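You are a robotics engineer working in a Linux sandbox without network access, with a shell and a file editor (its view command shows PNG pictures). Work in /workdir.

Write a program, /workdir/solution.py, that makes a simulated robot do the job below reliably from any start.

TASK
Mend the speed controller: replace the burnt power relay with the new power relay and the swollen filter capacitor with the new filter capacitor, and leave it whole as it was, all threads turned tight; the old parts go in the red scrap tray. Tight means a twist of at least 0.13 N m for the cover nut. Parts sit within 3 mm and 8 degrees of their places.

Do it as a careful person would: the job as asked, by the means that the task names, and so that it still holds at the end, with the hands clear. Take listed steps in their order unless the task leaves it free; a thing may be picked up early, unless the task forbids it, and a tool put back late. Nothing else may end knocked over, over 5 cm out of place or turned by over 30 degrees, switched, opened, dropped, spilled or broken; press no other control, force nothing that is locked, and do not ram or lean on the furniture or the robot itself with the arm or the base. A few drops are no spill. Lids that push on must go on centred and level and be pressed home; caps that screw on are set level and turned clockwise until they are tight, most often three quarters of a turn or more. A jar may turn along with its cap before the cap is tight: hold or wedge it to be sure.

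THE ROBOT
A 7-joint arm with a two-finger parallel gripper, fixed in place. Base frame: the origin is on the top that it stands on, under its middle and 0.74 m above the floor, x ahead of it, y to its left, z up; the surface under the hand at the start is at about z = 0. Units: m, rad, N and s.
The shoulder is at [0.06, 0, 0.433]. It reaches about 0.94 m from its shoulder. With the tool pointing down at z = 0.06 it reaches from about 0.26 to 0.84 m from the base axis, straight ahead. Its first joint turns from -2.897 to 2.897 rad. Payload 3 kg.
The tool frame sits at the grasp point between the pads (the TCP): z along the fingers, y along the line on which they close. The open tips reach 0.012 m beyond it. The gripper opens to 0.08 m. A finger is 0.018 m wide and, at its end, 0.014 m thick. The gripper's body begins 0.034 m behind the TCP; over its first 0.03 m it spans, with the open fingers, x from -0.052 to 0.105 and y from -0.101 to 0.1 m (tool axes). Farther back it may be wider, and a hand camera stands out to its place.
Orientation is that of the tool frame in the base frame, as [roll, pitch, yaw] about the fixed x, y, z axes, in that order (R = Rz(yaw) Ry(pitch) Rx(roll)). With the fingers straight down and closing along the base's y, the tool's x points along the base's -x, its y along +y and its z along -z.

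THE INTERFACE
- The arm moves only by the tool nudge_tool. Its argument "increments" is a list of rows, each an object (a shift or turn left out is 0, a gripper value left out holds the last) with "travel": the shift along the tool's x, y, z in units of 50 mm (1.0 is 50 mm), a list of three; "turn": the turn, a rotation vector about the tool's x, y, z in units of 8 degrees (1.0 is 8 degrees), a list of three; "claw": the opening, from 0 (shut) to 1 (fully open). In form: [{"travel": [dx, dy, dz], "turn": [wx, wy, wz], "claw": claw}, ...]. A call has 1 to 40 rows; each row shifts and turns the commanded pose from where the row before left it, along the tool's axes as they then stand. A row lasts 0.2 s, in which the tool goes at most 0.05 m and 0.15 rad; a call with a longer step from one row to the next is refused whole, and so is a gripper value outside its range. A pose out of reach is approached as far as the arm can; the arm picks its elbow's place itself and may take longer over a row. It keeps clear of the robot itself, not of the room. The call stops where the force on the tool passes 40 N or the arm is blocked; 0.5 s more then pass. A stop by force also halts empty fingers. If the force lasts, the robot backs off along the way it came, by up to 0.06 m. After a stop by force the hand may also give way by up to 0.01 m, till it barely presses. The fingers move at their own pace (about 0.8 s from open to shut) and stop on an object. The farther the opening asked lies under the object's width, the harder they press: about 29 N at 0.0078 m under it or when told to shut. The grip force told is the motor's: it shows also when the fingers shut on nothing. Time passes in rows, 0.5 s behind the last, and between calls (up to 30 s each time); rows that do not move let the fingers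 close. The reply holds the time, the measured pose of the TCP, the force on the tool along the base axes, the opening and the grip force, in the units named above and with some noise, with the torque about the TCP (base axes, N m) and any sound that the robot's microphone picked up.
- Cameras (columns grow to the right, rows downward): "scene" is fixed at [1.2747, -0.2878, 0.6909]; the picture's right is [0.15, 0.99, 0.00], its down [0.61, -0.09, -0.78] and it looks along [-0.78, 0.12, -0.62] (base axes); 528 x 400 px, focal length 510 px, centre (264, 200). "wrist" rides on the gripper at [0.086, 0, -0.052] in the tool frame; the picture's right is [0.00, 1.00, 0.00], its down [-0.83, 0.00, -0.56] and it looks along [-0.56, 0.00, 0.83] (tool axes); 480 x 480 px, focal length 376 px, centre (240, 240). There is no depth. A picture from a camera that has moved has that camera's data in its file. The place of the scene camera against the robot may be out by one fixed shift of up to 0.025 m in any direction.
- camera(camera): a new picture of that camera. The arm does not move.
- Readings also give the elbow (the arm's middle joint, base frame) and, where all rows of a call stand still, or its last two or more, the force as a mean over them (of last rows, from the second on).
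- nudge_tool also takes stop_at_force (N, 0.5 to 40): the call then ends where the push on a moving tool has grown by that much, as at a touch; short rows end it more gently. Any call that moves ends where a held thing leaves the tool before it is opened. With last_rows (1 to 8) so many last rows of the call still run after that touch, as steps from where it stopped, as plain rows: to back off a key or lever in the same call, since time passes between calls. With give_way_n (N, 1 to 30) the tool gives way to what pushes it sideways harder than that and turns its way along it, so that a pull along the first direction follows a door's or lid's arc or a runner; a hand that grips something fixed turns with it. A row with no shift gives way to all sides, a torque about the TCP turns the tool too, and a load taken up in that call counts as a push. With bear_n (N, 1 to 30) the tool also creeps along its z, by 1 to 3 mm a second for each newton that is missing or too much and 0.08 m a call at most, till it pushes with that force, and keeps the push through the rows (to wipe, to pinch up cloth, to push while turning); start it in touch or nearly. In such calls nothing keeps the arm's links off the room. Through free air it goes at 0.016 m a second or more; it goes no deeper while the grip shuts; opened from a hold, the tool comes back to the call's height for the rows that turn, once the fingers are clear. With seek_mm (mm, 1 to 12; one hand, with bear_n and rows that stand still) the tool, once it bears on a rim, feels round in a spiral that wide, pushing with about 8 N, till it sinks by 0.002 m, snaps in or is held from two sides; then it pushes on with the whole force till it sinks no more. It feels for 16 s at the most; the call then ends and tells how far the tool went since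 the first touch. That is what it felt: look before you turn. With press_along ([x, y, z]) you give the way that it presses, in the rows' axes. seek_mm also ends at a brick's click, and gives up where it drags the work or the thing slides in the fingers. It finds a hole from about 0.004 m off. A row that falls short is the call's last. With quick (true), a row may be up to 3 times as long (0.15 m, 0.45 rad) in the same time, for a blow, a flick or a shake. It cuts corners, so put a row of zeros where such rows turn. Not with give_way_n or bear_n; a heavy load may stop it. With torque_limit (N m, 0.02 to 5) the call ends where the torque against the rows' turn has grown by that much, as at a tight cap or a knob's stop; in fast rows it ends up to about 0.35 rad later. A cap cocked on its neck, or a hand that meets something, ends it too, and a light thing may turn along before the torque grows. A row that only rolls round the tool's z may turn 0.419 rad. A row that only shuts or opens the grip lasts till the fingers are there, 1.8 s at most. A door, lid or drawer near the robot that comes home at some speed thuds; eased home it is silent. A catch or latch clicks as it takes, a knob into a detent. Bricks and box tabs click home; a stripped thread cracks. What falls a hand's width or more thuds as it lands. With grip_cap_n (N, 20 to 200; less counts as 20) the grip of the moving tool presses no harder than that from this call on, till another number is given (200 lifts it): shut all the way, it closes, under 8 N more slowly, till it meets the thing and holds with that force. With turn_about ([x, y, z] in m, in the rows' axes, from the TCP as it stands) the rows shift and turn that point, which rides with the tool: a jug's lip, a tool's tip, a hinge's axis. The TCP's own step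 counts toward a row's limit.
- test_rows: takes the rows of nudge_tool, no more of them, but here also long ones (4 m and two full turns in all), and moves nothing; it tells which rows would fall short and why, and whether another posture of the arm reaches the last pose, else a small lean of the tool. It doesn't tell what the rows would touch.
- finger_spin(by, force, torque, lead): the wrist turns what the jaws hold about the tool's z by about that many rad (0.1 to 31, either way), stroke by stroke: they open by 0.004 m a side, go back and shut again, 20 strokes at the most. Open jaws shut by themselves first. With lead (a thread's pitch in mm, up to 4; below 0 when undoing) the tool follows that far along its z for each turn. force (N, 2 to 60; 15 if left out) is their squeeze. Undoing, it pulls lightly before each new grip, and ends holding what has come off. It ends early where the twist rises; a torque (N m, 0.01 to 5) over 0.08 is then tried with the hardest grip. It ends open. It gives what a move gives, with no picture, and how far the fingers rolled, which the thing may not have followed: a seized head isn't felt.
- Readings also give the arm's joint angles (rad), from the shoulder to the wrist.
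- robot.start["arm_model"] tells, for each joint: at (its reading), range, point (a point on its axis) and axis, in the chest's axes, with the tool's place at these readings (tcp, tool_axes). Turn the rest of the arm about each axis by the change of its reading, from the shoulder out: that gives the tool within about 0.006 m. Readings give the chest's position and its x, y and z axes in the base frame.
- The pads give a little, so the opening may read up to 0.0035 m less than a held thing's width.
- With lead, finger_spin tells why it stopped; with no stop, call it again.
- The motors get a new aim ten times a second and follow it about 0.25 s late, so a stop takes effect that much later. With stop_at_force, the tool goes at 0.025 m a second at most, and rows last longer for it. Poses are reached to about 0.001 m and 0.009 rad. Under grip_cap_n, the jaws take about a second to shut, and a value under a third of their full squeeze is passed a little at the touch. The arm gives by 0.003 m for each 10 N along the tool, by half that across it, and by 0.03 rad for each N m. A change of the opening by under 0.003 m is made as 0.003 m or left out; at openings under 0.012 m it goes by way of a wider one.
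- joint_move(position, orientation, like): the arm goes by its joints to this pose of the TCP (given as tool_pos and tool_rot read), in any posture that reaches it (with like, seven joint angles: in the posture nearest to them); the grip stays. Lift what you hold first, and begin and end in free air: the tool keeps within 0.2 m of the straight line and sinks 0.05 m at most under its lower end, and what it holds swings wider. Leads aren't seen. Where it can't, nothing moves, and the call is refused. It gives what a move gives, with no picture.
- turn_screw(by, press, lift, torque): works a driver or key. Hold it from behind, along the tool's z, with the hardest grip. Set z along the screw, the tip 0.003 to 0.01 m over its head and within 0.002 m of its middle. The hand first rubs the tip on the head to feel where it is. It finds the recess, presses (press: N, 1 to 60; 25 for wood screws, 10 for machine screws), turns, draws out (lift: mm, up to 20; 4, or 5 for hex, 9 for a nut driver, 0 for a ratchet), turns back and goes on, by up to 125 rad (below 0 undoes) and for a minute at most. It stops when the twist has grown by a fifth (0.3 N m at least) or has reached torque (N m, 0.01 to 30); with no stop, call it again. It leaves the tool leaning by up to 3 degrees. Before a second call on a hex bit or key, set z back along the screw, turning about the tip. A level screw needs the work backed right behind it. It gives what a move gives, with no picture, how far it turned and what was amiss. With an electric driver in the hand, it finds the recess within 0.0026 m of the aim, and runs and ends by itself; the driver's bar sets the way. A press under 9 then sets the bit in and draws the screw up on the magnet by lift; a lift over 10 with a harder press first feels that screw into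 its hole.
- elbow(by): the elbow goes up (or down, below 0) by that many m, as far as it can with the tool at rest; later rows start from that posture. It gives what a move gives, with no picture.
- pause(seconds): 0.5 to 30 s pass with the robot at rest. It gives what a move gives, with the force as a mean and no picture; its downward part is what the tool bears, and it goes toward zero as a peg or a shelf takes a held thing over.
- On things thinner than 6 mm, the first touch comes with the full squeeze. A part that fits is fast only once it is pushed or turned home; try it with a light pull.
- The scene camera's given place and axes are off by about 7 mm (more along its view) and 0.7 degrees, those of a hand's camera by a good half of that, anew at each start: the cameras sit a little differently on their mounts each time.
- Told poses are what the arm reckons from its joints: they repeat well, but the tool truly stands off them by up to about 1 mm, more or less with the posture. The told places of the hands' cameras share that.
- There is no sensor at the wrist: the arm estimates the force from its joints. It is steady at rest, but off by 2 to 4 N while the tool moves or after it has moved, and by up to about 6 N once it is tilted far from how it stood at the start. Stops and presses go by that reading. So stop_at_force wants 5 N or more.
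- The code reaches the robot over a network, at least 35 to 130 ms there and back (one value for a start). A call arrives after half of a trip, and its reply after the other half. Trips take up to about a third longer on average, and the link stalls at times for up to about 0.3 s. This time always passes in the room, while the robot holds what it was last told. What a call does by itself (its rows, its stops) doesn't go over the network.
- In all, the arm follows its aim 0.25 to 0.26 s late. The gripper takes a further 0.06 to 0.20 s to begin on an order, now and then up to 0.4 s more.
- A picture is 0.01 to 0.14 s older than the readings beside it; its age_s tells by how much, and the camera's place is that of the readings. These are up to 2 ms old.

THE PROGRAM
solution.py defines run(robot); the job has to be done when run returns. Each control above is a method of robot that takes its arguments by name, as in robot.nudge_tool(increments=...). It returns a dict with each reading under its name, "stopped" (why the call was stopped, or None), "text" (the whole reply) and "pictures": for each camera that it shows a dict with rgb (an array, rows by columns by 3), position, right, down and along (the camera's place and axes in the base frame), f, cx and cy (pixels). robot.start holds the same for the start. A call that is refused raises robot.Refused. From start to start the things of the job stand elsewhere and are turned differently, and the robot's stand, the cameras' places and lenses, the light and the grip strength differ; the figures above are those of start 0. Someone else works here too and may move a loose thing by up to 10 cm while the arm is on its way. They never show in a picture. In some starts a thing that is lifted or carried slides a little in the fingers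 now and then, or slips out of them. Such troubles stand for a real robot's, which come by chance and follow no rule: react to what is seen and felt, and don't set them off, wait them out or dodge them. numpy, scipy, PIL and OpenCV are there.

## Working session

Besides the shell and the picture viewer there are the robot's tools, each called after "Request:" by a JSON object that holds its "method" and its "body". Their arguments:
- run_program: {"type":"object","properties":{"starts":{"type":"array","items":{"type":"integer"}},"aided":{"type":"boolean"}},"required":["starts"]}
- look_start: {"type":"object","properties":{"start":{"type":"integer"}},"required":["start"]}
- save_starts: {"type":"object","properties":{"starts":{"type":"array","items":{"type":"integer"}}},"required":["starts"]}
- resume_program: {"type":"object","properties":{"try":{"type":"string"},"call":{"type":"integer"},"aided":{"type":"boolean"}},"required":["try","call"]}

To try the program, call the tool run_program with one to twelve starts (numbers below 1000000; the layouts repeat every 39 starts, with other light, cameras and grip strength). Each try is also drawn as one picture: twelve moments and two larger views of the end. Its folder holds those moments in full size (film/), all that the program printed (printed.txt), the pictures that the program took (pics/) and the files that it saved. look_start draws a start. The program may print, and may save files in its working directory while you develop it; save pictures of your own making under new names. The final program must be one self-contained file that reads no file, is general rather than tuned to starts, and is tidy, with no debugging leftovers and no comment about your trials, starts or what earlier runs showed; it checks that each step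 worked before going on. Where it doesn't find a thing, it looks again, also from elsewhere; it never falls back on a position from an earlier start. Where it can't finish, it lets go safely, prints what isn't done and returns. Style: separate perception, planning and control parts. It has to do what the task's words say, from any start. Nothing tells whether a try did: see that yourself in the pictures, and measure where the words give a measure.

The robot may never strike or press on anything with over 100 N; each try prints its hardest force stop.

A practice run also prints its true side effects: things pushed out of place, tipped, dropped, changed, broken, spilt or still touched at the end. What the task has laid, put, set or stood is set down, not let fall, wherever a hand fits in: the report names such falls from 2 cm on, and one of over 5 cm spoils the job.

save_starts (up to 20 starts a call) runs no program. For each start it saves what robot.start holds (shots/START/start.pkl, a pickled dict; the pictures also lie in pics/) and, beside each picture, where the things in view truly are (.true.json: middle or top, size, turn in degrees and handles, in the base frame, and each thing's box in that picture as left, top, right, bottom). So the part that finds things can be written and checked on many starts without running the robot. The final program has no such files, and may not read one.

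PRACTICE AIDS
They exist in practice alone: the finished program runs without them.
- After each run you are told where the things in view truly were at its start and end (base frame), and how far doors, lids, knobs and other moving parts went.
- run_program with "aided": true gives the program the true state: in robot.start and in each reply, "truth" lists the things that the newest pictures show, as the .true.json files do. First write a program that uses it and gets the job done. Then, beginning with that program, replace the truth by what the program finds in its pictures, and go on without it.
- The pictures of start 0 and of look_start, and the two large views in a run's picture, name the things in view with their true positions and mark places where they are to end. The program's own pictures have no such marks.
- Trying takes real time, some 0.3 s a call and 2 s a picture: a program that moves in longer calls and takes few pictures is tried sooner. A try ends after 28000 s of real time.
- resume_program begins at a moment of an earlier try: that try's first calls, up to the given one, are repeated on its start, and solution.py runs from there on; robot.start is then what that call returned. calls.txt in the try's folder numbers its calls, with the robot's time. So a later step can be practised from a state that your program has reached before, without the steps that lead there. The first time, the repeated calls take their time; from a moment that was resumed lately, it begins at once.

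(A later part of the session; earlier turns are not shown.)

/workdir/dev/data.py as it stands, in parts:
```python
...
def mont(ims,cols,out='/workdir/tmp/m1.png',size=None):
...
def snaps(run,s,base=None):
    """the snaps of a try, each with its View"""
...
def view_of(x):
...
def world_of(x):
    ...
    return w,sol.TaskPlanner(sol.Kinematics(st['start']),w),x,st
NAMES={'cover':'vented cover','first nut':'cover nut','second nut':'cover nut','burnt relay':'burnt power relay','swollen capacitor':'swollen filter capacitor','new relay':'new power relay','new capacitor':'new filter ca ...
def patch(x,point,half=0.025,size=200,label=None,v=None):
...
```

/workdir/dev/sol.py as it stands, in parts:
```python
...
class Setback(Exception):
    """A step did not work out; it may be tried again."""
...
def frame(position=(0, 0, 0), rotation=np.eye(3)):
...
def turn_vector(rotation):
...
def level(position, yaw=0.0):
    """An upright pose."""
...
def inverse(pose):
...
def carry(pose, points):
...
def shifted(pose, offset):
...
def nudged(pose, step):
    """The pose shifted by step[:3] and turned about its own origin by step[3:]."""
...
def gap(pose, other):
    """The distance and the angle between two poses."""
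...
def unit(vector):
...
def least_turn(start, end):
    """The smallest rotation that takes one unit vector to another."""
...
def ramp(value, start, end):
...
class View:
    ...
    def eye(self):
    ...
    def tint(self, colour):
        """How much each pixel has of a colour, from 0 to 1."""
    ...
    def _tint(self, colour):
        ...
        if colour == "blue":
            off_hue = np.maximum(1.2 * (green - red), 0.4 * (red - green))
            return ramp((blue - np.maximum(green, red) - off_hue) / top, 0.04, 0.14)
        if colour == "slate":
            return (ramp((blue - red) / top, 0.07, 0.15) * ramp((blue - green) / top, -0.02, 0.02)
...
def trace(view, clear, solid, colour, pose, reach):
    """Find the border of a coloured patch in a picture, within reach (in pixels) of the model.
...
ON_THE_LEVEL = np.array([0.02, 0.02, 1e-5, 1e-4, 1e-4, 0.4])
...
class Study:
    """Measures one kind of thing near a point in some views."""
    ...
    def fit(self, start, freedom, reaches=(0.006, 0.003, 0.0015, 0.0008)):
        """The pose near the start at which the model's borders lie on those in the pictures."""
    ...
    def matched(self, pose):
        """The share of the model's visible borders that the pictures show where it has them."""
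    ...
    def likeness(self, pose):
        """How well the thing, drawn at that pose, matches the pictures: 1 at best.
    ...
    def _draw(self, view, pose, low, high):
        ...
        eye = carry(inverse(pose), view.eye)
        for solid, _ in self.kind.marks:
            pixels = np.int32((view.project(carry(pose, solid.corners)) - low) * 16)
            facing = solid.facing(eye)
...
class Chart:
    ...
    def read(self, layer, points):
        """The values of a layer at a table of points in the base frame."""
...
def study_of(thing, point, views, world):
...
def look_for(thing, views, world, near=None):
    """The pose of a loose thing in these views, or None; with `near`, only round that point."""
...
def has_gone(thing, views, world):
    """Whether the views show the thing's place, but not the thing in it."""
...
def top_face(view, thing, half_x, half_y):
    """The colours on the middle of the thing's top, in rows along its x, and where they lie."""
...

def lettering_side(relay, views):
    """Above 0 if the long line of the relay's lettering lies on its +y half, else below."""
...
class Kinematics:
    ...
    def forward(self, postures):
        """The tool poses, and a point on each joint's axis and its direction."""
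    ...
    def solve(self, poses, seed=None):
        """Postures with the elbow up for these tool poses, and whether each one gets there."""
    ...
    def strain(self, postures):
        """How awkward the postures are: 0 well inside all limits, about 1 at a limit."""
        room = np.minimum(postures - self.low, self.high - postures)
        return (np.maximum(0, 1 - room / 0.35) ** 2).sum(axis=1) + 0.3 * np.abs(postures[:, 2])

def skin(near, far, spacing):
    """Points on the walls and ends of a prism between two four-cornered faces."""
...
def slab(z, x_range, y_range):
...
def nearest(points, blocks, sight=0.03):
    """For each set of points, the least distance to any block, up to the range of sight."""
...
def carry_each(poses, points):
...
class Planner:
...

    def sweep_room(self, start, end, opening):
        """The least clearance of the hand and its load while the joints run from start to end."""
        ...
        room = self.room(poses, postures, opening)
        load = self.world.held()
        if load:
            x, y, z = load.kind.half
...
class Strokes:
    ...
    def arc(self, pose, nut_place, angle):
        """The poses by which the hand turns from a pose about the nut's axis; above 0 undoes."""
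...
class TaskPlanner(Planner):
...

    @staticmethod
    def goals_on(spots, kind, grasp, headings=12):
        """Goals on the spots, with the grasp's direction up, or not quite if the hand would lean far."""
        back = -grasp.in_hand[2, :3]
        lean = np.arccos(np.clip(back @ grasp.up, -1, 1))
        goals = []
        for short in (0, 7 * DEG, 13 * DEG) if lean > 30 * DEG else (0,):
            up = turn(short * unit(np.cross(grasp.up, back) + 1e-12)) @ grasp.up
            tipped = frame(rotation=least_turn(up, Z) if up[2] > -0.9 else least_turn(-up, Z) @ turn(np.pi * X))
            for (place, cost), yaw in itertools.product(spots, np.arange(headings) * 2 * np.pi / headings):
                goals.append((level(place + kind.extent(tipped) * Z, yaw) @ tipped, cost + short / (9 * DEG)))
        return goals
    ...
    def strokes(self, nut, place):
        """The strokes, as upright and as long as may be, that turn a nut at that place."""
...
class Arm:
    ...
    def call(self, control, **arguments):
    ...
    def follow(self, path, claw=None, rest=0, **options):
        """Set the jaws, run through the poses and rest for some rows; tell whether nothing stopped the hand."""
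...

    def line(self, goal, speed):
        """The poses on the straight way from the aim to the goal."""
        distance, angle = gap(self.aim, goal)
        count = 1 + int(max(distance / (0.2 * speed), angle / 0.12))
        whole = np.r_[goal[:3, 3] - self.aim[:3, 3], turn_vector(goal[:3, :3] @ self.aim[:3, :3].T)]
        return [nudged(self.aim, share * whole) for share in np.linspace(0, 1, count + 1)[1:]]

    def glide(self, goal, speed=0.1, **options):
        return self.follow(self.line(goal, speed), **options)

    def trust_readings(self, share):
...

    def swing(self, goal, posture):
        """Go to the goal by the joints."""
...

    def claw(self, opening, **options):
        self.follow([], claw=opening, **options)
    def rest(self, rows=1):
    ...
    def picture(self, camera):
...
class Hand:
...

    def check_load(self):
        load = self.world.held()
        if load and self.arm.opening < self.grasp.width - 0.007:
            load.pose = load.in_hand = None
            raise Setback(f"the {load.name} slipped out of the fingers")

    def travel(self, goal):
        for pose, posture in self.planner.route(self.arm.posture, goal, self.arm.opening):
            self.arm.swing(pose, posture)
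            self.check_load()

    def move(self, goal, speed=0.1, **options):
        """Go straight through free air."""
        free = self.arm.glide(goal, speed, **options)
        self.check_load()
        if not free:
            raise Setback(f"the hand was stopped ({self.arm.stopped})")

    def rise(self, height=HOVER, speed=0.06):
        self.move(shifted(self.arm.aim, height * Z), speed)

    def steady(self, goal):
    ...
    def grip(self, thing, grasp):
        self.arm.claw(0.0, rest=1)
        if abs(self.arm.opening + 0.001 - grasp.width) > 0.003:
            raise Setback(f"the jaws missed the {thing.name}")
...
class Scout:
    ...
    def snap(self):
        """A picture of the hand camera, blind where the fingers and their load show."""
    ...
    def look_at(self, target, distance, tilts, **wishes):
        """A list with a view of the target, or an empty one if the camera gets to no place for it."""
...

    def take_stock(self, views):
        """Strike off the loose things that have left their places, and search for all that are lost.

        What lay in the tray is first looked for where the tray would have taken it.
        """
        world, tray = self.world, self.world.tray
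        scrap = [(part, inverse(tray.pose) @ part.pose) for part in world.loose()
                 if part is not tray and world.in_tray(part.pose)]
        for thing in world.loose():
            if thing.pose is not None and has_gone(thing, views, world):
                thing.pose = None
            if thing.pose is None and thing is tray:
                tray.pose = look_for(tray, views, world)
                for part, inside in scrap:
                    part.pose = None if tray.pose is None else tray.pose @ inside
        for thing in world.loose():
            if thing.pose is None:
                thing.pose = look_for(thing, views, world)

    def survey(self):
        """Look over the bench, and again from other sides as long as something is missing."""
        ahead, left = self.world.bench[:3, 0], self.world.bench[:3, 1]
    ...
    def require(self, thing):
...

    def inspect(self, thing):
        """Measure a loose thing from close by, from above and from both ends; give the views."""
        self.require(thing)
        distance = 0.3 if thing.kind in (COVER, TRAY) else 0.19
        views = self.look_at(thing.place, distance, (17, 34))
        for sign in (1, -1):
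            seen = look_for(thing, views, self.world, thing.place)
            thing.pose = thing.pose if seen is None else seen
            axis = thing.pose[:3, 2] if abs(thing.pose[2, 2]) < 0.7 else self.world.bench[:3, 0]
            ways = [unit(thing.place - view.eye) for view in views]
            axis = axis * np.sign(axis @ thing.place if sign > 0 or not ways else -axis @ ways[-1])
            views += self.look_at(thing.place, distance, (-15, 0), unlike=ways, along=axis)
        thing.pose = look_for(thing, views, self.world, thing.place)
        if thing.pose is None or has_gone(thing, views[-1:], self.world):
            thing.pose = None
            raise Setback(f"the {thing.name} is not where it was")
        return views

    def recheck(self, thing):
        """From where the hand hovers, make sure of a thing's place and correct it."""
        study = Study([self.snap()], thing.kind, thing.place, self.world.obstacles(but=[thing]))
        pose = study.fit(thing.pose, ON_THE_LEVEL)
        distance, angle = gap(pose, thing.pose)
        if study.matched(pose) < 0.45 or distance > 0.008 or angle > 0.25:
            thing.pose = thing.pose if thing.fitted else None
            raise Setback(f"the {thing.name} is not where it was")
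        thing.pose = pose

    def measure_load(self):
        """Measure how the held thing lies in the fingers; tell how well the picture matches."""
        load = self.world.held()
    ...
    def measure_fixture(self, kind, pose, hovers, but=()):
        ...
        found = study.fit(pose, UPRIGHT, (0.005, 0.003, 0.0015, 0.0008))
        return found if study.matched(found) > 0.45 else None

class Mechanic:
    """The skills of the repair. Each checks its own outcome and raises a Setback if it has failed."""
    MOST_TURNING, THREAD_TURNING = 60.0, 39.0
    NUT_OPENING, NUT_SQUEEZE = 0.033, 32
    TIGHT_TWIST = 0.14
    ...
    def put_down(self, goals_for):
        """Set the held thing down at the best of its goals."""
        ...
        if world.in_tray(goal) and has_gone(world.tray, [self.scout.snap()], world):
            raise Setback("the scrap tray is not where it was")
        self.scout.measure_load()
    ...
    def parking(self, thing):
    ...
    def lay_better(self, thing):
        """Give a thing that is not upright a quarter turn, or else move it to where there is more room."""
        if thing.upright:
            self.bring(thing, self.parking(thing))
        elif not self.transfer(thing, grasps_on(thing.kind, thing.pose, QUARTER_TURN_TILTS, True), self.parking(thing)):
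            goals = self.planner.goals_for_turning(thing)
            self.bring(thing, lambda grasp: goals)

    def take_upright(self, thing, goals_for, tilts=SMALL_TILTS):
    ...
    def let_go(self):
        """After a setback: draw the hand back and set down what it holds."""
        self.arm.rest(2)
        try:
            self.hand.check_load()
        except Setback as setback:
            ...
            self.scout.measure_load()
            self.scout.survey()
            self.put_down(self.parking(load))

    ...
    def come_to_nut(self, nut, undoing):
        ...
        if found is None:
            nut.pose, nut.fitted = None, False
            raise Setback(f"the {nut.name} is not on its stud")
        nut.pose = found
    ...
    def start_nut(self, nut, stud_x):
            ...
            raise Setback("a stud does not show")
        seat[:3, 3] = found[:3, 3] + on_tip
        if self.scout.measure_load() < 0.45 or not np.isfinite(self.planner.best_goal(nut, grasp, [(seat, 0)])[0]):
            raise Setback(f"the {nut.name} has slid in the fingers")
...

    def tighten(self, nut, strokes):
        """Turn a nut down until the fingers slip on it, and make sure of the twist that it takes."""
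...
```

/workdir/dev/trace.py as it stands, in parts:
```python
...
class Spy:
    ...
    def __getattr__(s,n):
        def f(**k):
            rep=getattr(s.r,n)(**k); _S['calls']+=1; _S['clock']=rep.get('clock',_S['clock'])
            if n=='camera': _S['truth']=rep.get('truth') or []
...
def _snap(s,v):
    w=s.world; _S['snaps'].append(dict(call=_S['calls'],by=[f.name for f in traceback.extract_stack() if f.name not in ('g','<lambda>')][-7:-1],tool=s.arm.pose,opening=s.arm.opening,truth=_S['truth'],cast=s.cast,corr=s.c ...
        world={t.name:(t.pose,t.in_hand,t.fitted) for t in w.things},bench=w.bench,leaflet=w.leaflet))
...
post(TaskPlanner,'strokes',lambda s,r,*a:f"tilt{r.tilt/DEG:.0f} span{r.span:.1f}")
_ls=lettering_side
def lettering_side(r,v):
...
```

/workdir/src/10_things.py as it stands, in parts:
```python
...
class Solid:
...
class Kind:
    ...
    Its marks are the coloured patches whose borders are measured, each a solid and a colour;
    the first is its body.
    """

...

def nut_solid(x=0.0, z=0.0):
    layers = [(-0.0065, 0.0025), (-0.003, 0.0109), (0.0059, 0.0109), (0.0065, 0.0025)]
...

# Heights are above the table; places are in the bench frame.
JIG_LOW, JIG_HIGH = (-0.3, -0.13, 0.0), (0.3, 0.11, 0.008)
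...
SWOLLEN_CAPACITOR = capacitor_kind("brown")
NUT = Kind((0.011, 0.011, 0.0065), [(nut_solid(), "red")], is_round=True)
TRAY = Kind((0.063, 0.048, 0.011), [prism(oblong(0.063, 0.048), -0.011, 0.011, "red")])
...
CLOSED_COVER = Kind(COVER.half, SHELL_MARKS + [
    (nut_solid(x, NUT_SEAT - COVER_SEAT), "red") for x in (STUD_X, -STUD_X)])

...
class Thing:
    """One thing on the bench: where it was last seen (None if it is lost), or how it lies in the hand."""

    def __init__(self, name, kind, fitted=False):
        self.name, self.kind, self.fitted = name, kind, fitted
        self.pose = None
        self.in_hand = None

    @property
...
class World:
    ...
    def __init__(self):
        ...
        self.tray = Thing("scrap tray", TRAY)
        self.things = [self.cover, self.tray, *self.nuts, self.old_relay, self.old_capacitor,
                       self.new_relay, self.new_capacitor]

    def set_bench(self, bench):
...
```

```bash
cd /workdir && cat > dev/ed.py <<'E'
def sub(p,a,b,n=1):
    p='/workdir/'+p; s=open(p).read(); assert a in s,(p,a); open(p,'w').write(s.replace(a,b) if n==0 else s.replace(a,b,n))
def between(p,a,b,new):
    p='/workdir/'+p; s=open(p).read(); i=s.index(a); j=s.index(b,i) if b else len(s); open(p,'w').write(s[:i]+new+s[j:])
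E
cd dev && python3 - <<'E'
from ed import *
p='src/10_things.py'
between(p,'def nut_solid','# Heights are','''def nut_disc(x=0.0, z=0.0):
    layers = [(-0.0035, 0.0103), (-0.003, 0.0109), (0.0059, 0.0109), (0.0065, 0.0103), (0.00651, 0.0025)]
    return Solid([(z + height, circle(radius)) for height, radius in layers], ["red"] * 5 + ["bore"], (x, 0))


''')
sub(p,'NUT = Kind((0.011, 0.011, 0.0065), [(nut_solid(), "red")], is_round=True)','NUT = Kind((0.011, 0.011, 0.0065), [(nut_disc(), "red"), (prism(circle(0.0068), -0.0065, -0.0035, "brass")[0], None)],\n           is_round=True)')
sub(p,'(nut_solid(x, NUT_SEAT','(nut_disc(x, NUT_SEAT')
sub(p,'''    the first is its body.
''','''    the first is its body. A mark without a colour only hides what lies behind it.
''')
sub(p,'''    """One thing on the bench: where it was last seen (None if it is lost), or how it lies in the hand."""

    def __init__(self, name, kind, fitted=False):
        self.name, self.kind, self.fitted = name, kind, fitted
        self.pose = None
        self.in_hand = None
''','''    """One thing on the bench: its pose (None while it is lost), or how it lies in the hand."""

    def __init__(self, name, kind, fitted=False):
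        self.name, self.kind, self.fitted = name, kind, fitted
        self.pose = self.in_hand = None
        self.last_axes = np.eye(3)

    def lose(self):
        self.last_axes, self.pose, self.in_hand, self.fitted = self.pose[:3, :3], None, None, False

    def find(self, pose):
        """Note a new sighting. The cover looks the same from both ends, so it counts as turned least."""
        if pose is not None:
            before = self.last_axes if self.pose is None else self.pose[:3, :3]
            reverse = self.kind is COVER and pose[:3, 0] @ before[:, 0] < 0
            self.pose = pose @ level((0, 0, 0), np.pi * reverse)
''')
sub(p,'''        self.things = [self.cover, self.tray, *self.nuts, self.old_relay, self.old_capacitor,
                       self.new_relay, self.new_capacitor]
''','''        self.things = [self.cover, self.tray, *self.nuts, self.new_relay, self.new_capacitor,
                       self.old_relay, self.old_capacitor]
        self.old_one = {self.new_relay: self.old_relay, self.new_capacitor: self.old_capacitor}
''')
p='src/20_see.py'
sub(p,'''            off_hue = np.maximum(1.2 * (green - red), 0.4 * (red - green))
            return ramp((blue - np.maximum(green, red) - off_hue) / top, 0.04, 0.14)
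''','''            off_hue = np.maximum(1.2 * (green - red), 0.15 * (red - green))
            return ramp((blue - green - off_hue) / top, 0.04, 0.14)
''')
sub(p,"        for solid, _ in self.kind.marks:\n            pixels","        for solid, _ in sorted(self.kind.marks, key=lambda mark: mark[0].corners[:, 2].mean() * eye[2]):\n            pixels")
p='src/22_find.py'
between(p,'def lettering_side',None,'''def is_worn(part, views):
    """Whether an upright part has the scorched or the brown top of an old one."""
    signs = []
    for view in views:
        if part.kind is RELAY:
            brightness = top_face(view, part, 0.011, 0.007)[0].sum(axis=2)
            signs.append((brightness < 0.65 * np.percentile(brightness, 90)).mean())
        else:
            red, _, blue = top_face(view, part, 0.005, 0.005)[0].mean(axis=(0, 1))
            signs.append((red - blue) / (red + 1))
    return np.median(signs) > 0.25


def lettering_side(relay, views):
    """Above 0 if the long line of the relay's lettering lies on its +y half, else below."""
    balance = 0.0
    for view in views:
        colours, x, y = top_face(view, relay, 0.011, 0.007)
        brightness = colours.sum(axis=2)
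        ink = np.maximum(0, 0.9 - brightness / np.percentile(brightness, 70))
        balance += (ink * np.sign(y) * (np.abs(x) > 0.005)).mean()
    return balance


''')
p='src/30_kin.py'
sub(p,'''        """How awkward the postures are: 0 well inside all limits, about 1 at a limit."""
        room = np.minimum(postures - self.low, self.high - postures)
''','''        """How awkward the postures are: 0 well inside all limits, about 1 at one or with the wrist straight."""
        room = np.c_[np.minimum(postures - self.low, self.high - postures), np.abs(postures[:, 5])]
''')
p='src/32_plan.py'
between(p,'    def sweep_room',None,'''    def sweep(self, start, end):
        """The postures through which the joints run from start to end."""
        return np.linspace(start, end, 6 + int(np.abs(end - start).max() / 0.05))

    def sweep_room(self, start, end, opening):
        """The clearance of the hand and its load all along a run of the joints."""
        postures = self.sweep(start, end)
        poses = self.kinematics.forward(postures)[0]
        room = self.room(poses, postures, opening)
        load = self.world.held()
        if load:
            x, y, z = load.kind.half
            points = carry(load.in_hand, skin(slab(-z, (-x, x), (-y, y)), slab(z, (-x, x), (-y, y)), 0.01))
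            room = np.minimum(room, nearest(carry_each(poses, points), self.world.ground() + self.world.obstacles()))
        return room

    def chains(self, start, end):
        """Ways between two stations, each a pose and a posture: straight, then by ever higher ones."""
        yield [start, end]
        lower = min(start[0][2, 3], end[0][2, 3])
        halfway = (start[1] + end[1]) / 2
        middle = self.kinematics.forward(halfway[None])[0][0]
        upright = frame(middle[:3, 3], least_turn(middle[:3, 2], -Z) @ middle[:3, :3])
        raised = [[], [], []]
        for height in lower + np.array([0.025, 0.05, 0.075, 0.1, 0.14, 0.19, 0.25, 0.32]):
            poses = [shifted(pose, (height - pose[2, 3]) * Z) for pose in (start[0], shifted(upright, 0 * Z), end[0])]
            postures, good = self.kinematics.solve(poses, [start[1], halfway, end[1]])
            good &= height > np.array([start[0][2, 3], 0, end[0][2, 3]]) + 0.005
            raised = [[(poses[index], postures[index])] if good[index] else raised[index] for index in range(3)]
            yield [start, *raised[0], *raised[2], end]
            if height > lower + 0.06:
                yield [start, *raised[0], *raised[1], *raised[2], end]

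    def route(self, posture, goal, opening):
        """The stations by which the joints take the hand to the goal, as low as is safe."""
        (end,), (good,) = self.kinematics.solve([goal])
        if not good:
            raise Setback("a pose is out of reach")
        best, chosen = -np.inf, None
        for chain in self.chains((self.kinematics.forward(posture[None])[0][0], posture), (goal, end)):
            rooms = [self.sweep_room(a[1], b[1], opening) for a, b in zip(chain, chain[1:])]
            wanted = np.full(len(rooms), 0.012)
            wanted[0] = min(wanted[0], rooms[0][0] - 0.002)
            wanted[-1] = min(wanted[-1], rooms[-1][-1] - 0.002)
            least = np.array([room.min() for room in rooms])
            if (least >= wanted).all():
                return chain[1:]
            if (least >= np.minimum(wanted, 0.003)).all() and (least - wanted).min() > best:
                best, chosen = (least - wanted).min(), chain[1:]
        if chosen is None:
            raise Setback("there is no free way for the arm")
        return chosen


''')
sub(p,"shifted(upright, 0 * Z)","upright")
p='src/40_arm.py'
sub(p,'''    def line(self, goal, speed):
        """The poses on the straight way from the aim to the goal."""
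        distance, angle = gap(self.aim, goal)
        count = 1 + int(max(distance / (0.2 * speed), angle / 0.12))
        whole = np.r_[goal[:3, 3] - self.aim[:3, 3], turn_vector(goal[:3, :3] @ self.aim[:3, :3].T)]
        return [nudged(self.aim, share * whole) for share in np.linspace(0, 1, count + 1)[1:]]

    def glide(self, goal, speed=0.1, **options):
        return self.follow(self.line(goal, speed), **options)
''','''    @staticmethod
    def line(start, goal, speed):
        """The poses, one for each row, on the straight way to a goal."""
        distance, angle = gap(start, goal)
        count = 1 + int(max(distance / (0.2 * speed), angle / 0.12))
        whole = np.r_[goal[:3, 3] - start[:3, 3], turn_vector(goal[:3, :3] @ start[:3, :3].T)]
        return [nudged(start, share * whole) for share in np.linspace(0, 1, count + 1)[1:]]

    def glide(self, goal, speed=0.1, **options):
        return self.follow(self.line(self.aim, goal, speed), **options)
''')
between(p,'    def swing','    def claw','''    def swing(self, path, posture):
        """Go to the path's end by the joints, or along it by rows if that is refused; tell whether it got there."""
        goal = path[-1]
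        try:
            self.call("joint_move", position=goal[:3, 3].tolist(), like=posture.tolist(),
                      orientation=Rotation.from_matrix(goal[:3, :3]).as_euler("xyz").tolist())
            self.aim = goal
        except Setback:
            self.follow([pose for start, end in zip([self.aim] + path, path) for pose in self.line(start, end, 0.15)])
        distance, angle = gap(self.pose, goal)
        if self.stopped or distance > 0.01 or angle > 0.1:
            self.aim = self.pose
            return False
        return True

''')
between(p,'    def check_load','    def move','''    def check_load(self):
        load = self.world.held()
        if load and self.arm.opening < self.grasp.width - 0.007:
            load.pose = self.arm.pose @ load.in_hand
            load.lose()
            raise Setback(f"the {load.name} slipped out of the fingers")

    def check_move(self, arrived):
        if not arrived and self.world.held():
            self.arm.rest(2)
        self.check_load()
        if not arrived:
            raise Setback("the hand did not get through")

    def travel(self, goal):
        """Go round or over all that is in the way."""
        for pose, posture in self.planner.route(self.arm.posture, goal, self.arm.opening):
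            path = self.planner.kinematics.forward(self.planner.sweep(self.arm.posture, posture))[0]
            self.check_move(self.arm.swing([*path[2:-2:2], pose], posture))

''')
sub(p,'''        free = self.arm.glide(goal, speed, **options)
        self.check_load()
        if not free:
            raise Setback(f"the hand was stopped ({self.arm.stopped})")
''','''        self.check_move(self.arm.glide(goal, speed, **options))
''')
sub(p,"        self.arm.claw(0.0, rest=1)\n","        self.arm.claw(0.0, rest=1, grip_cap_n=200)\n")
p='src/42_scout.py'
between(p,'    def take_stock','    def survey','''    def take_stock(self, views):
        """Strike off the loose things that have left their places, and search for all that are lost.

        What lay in the tray is first looked for where the tray would have taken it.
        """
        world, tray = self.world, self.world.tray
        if tray.pose is not None and has_gone(tray, views, world):
            moved = look_for(tray, views, world)
            for thing in world.loose():
                if moved is not None and thing is not tray and world.in_tray(thing.pose):
                    ways = [moved @ level((0, 0, 0), yaw) @ inverse(tray.pose) for yaw in (0, np.pi)]
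                    thing.pose = max(ways, key=np.trace) @ thing.pose
            tray.pose = moved
        for thing in world.loose():
            if thing.pose is not None and has_gone(thing, views, world):
                thing.lose()
        for thing in world.loose():
            if thing.pose is None:
                thing.find(look_for(thing, views, world))

''')
between(p,'    def inspect','    def measure_load','''    def inspect(self, thing):
        """Measure a loose thing from close by, from above and from both ends; give the views."""
        self.require(thing)
        distance = 0.3 if thing.kind in (COVER, TRAY) else 0.19
        views = self.look_at(thing.place, distance, (17, 34))
        for sign in (1, -1):
            thing.find(look_for(thing, views, self.world, thing.place))
            axis = thing.pose[:3, 2] if abs(thing.pose[2, 2]) < 0.7 else self.world.bench[:3, 0]
            ways = [unit(thing.place - view.eye) for view in views]
            axis = axis * np.sign(axis @ thing.place if sign > 0 or not ways else -axis @ ways[-1])
            views += self.look_at(thing.place, distance, (-15, 0), unlike=ways, along=axis)
        seen = look_for(thing, views, self.world, thing.place)
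        thing.find(seen)
        if seen is None or has_gone(thing, views[-1:], self.world):
            thing.lose()
            raise Setback(f"the {thing.name} is not where it was")
        return views

    def recheck(self, thing):
        """From where the hand hovers, make sure of a thing's place and correct it."""
        study = Study([self.snap()], thing.kind, thing.place, self.world.obstacles(but=[thing]))
        pose = study.fit(thing.pose, ON_THE_LEVEL)
        distance, angle = gap(pose, thing.pose)
        if (study.matched(pose) < 0.45 and study.likeness(pose)[0] < 0.7) or distance > 0.008 or angle > 0.25:
            if not thing.fitted:
                thing.lose()
            raise Setback(f"the {thing.name} is not where it was")
        thing.pose = pose

''')
sub(p,'''        return found if study.matched(found) > 0.45 else None''','''        return found if study.matched(found) > 0.45 else None''')
p='src/44_skills.py'
sub(p,'''            raise Setback("the scrap tray is not where it was")''','''            self.scout.survey()
            raise Setback("the scrap tray is not where it was")''')
sub(p,"            self.scout.survey()\n            self.put_down(self.parking(load))","            self.put_down(self.parking(load))")
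between(p,'''        self.arm.rest(2)
        try:
            self.hand.check_load()''','        load = self.world.held()\n        if not load','''        self.arm.rest(2)
        self.hand.check_load()
''')
sub(p,'''            if thing.upright:
                if thing.kind is RELAY''','''            if thing.upright:
                old = self.world.old_one.get(thing)
                if old and is_worn(thing, views):
                    thing.pose, old.pose = old.pose, thing.pose
                    raise Setback(f"what was taken for the {thing.name} is the {old.name}")
                if thing.kind is RELAY''')
sub(p,"            nut.pose, nut.fitted = None, False\n","            nut.lose()\n")
sub(p,"        seat[:3, 3] = found[:3, 3] + on_tip\n","        seat[:2, 3] = found[:2, 3]\n")
sub(p,"NUT_OPENING, NUT_SQUEEZE = 0.033, 32","NUT_OPENING, NUT_SQUEEZE = 0.033, 28")
between(p,'    def tighten',None,'''    def resisting_twist(self, strokes, place):
        """Turn half a stroke; give how much more twist the hand then feels on the nut than off it."""
        self.stroke(strokes, place, strokes.high, -strokes.span / 2)
        loaded = self.mean_twist(strokes, place)
        self.arm.claw(self.NUT_OPENING)
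        self.arm.follow(strokes.arc(self.arm.aim, place, 0.45))
        self.arm.follow(strokes.arc(self.arm.aim, place, -0.13))
        return loaded - self.mean_twist(strokes, place)

    def tighten(self, nut, strokes):
        """Turn a nut down until the fingers slip on it, and make sure twice of the twist that it takes."""
        twists = []
        for turned in np.arange(strokes.span, self.MOST_TURNING, strokes.span):
            self.stroke(strokes, nut.place, strokes.high, -strokes.span)
            drop = min(THREAD_PITCH * strokes.span / (2 * np.pi), max(0.0, nut.place[2] - NUT_SEAT))
            nut.pose = shifted(nut.pose, -drop * Z)
            if turned >= self.THREAD_TURNING:
                twists.append(self.resisting_twist(strokes, nut.place))
                if len(twists) > 1 and min(twists[-2:]) > self.TIGHT_TWIST:
                    self.hand.rise()
                    return
        raise Setback(f"the {nut.name} does not come tight")


''')
p='dev/trace.py'
sub(p,"            rep=getattr(s.r,n)(**k); _S","""            try: rep=getattr(s.r,n)(**k)
            except s.r.Refused as e: log('! REFUSED',n,str(e)[:80],k if n=='joint_move' else ''); raise
            _S""")
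sub(p,"tool=s.arm.pose,","tool=s.arm.pose,q=s.arm.posture,")
sub(p,"_ls=lettering_side","""post(Mechanic,'resisting_twist',lambda s,r,*a:f"{r:.3f}")
_iw=is_worn
def is_worn(p,v):
    x=_iw(p,v); log('worn',x); return x
NUTLOG=True
_st=Mechanic.stroke
def stroke(s,k,p,a,b):
    _st(s,k,p,a,b)
    if NUTLOG and b<0:
        s.arm.picture('scene'); c=[t for t in _S['truth'] if t['name']=='cover nut' and np.linalg.norm(p-t['centre'])<0.02]
        log('  nut',[(t['centre'][2],t['yaw'],t['tilt']) for t in c])
        _S['k']=_S.get('k',0)+1
        if _S['k']==4:
            s.resisting_twist(k,p)
Mechanic.stroke=stroke
_ti=Mechanic.tighten
def tighten(s,*a): _S['k']=0; return _ti(s,*a)
Mechanic.tighten=tighten
_ls=lettering_side""")
E
cd .. && dev/mk.sh dev/trace.py && cd dev && cat > t8.py <<'E'
from data import *
from sol import *
import sys
np.set_printoptions(precision=1,suppress=True)
def test(run,s,lo,hi,name,near=False):
    S=[x for x in snaps(run,s) if lo<=x['call']<=hi]; w=world_of(S[-1]); views=[view_of(x) for x in S]
    t=[t for t in w.things if t.name==name][0]
    trs=[q for x in S for q in x['truth'] if q['name']==NAMES[name]]
    if name.endswith('nut'): trs=sorted(trs,key=lambda q:-q['tilt'])
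    tr=trs[0]
    for o in w.things:
        if o.name in ('swollen capacitor',) and o is not t and not o.fitted: o.pose=level(np.array([q for x in S for q in x['truth'] if q['name']==NAMES[o.name]][0]['centre']))
    t.pose=None; p=look_for(t,views,w,np.array(tr['centre']) if near else None)
    if p is None: print(s,lo,name,'LOST'); return
    t.pose=p; st=study_of(t,t.place,views,w)
    print(s,lo,name,len(views),(p[:3,3]-tr['centre'])*1000,f"up{np.degrees(np.arccos(p[2,2])):.0f}/{tr['tilt']} l{st.likeness(p)[0]:.2f} m{st.matched(p):.2f} gone",has_gone(t,views,w), 'worn',is_worn(t,views) if t.upright and t.kind is not NUT else '', p[:3,2])
for a in ((0,805,815),(3,899,908),(7,856,865),(11,789,798)): test(21,*a,'swollen capacitor'); test(21,*a,'burnt relay')
test(21,2,401,411,'new capacitor')
test(21,9,558,570,'first nut'); test(21,9,570,580,'first nut'); test(21,8,205,230,'second nut'); test(21,4,562,571,'first nut',True); test(21,4,645,660,'first nut')
test(20,27,397,403,'new capacitor'); test(20,13,348,357,'new relay',True)
E
python3 t8.py; python3 t3.py | cut -c1-130; python3 t6.py | grep -v '^  to\|^  from' 
```

```text
0 805 swollen capacitor 3 [ 1.6  1.8 -2. ] up0/0 l0.70 m0.76 gone False worn True [0. 0. 1.]
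0 805 burnt relay 3 [ 4.8  4.9 -0.4] up90/0 l0.60 m0.78 gone False worn  [-0.9 -0.5 -0. ]
3 899 swollen capacitor 3 [ 1.3 -0.1 -2. ] up0/0 l0.81 m0.85 gone False worn True [ 0. -0.  1.]
3 899 burnt relay 3 [11.2 -0.2 -4. ] up90/0 l0.55 m0.56 gone False worn  [-0.9  0.5 -0. ]
7 856 swollen capacitor 3 [-0.6 -2.4 -2.2] up9/0 l0.69 m0.68 gone False worn True [0.  0.2 1. ]
7 856 burnt relay LOST
11 789 swollen capacitor 3 [ 2.3 -0.5 -2.3] up6/0 l0.62 m0.86 gone False worn True [-0.1  0.   1. ]
11 789 burnt relay 3 [ 0.8  1.5 -1.3] up7/0 l0.61 m0.92 gone False worn True [-0.1 -0.1  1. ]
2 401 new capacitor 3 [-0.1 -0.9 -0. ] up90/90 l0.96 m0.83 gone False worn  [ 1.  -0.2  0. ]
9 558 first nut LOST
9 570 first nut LOST
8 205 second nut 9 [-0.5  1.5 -0.5] up180/180 l0.62 m0.80 gone False worn  [-0.  0. -1.]
4 562 first nut 3 [ 0.3 -0.3 -0. ] up90/90 l0.92 m0.85 gone False worn  [-0.6  0.8 -0. ]
4 645 first nut LOST
27 397 new capacitor 2 [-1.3  1.6 -1.4] up8/0 l0.59 m0.82 gone False worn False [ 0.1 -0.1  1. ]
13 348 new relay 3 [ 0.9 -0.3 -0. ] up0/0 l0.84 m1.00 gone False worn False [0. 0. 1.]
['scene0', 'over', 'over', 'over', 'cal', 'cal', 'cal', 'cal', 'cal', 'scene', 'new power relay', 'new power relay', 'new power re
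0 3 [ 2.5  2.3 -0. ] up0/0 l0.99 | [2.2 3.  0. ] up90/90 l0.91 | [ 2.6  1.6 -0. ] up90/90 l0.93
1 3 [ 0.9 -0.9 -0. ] up0/0 l0.98 | [ 2.9 -0.4 -1.7] up100/107 l1.13 | [ 1.6 -1.3 -0. ] up90/90 l0.94
2 3 [ 0.2  0.7 -0. ] up0/0 l0.99 | [4.2 3.7 4. ] up90/90 l0.82 | [ 0.3  0.4 -0. ] up90/90 l0.97
3 3 [-0.1 -0.3 -0. ] up0/0 l0.99 | [ 1.1  0.1 -0. ] up90/90 l1.00 | [ 0.3 -0.6 -0. ] up90/90 l0.96
4 3 [ 0.5 -0.1  0. ] up0/0 l0.99 | [ 0.3  1.  -0. ] up90/90 l0.98 | [ 0.6  0.3 -0. ] up90/90 l0.95
5 3 [-0.4 -1.  -0. ] up0/0 l0.99 | [ 0.6  0.3 -0. ] up90/90 l0.92 | [-0.  -0.5 -0. ] up90/90 l0.95
6 3 [-1.  -0.3 -0. ] up0/0 l0.99 | [-0.1 -0.8 -0. ] up90/90 l0.96 | [-1.  -0.7 -3.4] up92/90 l0.95
7 3 [-0.   0.5 -0. ] up0/0 l0.99 | [0.  0.2 0. ] up90/90 l1.00 | [ 0.2  0.1 -0. ] up90/90 l0.96
8 3 [ 0.6  2.  -0. ] up0/0 l0.98 | [-0.8  0.8  0. ] up90/90 l1.01 | [-0.9  1.9 -0. ] up90/90 l0.91
9 3 [-0.8 -0.4  0. ] up0/0 l0.99 | [-1.6 -0.   0. ] up90/90 l0.98 | [-2.  -0.1 -1.4] up74/71 l0.80
10 3 [ 1.2  1.5 -0. ] up0/0 l0.99 | [0.4 1.6 0. ] up90/90 l1.14 | [ 0.7  1.2 -0. ] up90/90 l0.97
11 3 [-0.  -0.4 -0. ] up0/0 l0.99 | [ 0.3  1.3 -1.3] up91/90 l1.01 | [-0.3  0.3 -0. ] up0/0 l0.59
10 surveyTraceback (most recent call last):
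  File "/workdir/dev/t6.py", line 15, in <module>
    print('10 survey'); go(P,x,P.viewpoint(carry(w.bench,(0.28,-0.03,0.01)),0.4,q,st['mount']@st['corr'],(17,26,34)))
                        ~~^^^^^^^^^^^^^^^^^^^^^^^^^^^^^^^^^^^^^^^^^^^^^^^^^^^^^^^^^^^^^^^^^^^^^^^^^^^^^^^^^^^^^^^^^^^
  File "/workdir/dev/t6.py", line 11, in go
    for pose,q1 in P.route(q,goal,x['opening']): show(P,q,q1,x['opening']); q=q1
                                                 ~~~~^^^^^^^^^^^^^^^^^^^^^
  File "/workdir/dev/t6.py", line 7, in show
    print('  from',ps[0],q0,'\n  to  ',ps[-1],q1,'dev',round(dev,3),'sink',round(min(ps[0,2],ps[-1,2])-ps[:,2].min(),3),'room',round(P.sweep_room(q0,q1,op),4))
                                                                                                                               ~~~~~^^^^^^^^^^^^^^^^^^^^^^^^^^
TypeError: type numpy.ndarray doesn't define __round__ method
```

```bash
cd /workdir/dev && cat > t7.py <<'E'
from data import *
import copy
ims=[]
for s,lo,hi,nm,n,col,flip in ((0,800,850,'burnt power relay',2,'orange',0),(3,900,960,'burnt power relay',2,'orange',0),(7,850,900,'burnt power relay',3,'orange',0),(11,790,850,'burnt power relay',1,'orange',0),(9,558,600,'cover nut',4,'red',1),(8,205,230,'cover nut',2,'red',1),(4,645,680,'cover nut',2,'red',2)):
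  k=0
  for x in snaps(21,s):
    if lo<=x['call']<=hi:
        v=view_of(x)
        for t in x['truth']:
            if t['name']==nm and k<n and (flip==0 or (flip==1 and t['tilt']>20) or (flip==2 and t['centre'][2]>0.016)):
                c=patch(x,t['centre'],0.03,160,f"{s}/{x['call']} t{t['tilt']}",v)
                if c is not None:
                    v2=copy.copy(v); v2.rgb=np.dstack([v.tint(col)*255]*3)
                    ims.append(np.vstack([c,patch(x,t['centre'],0.03,160,'',v2)])); k+=1
mont(ims,8)
E
python3 t7.py
```

```text
(no output)
```

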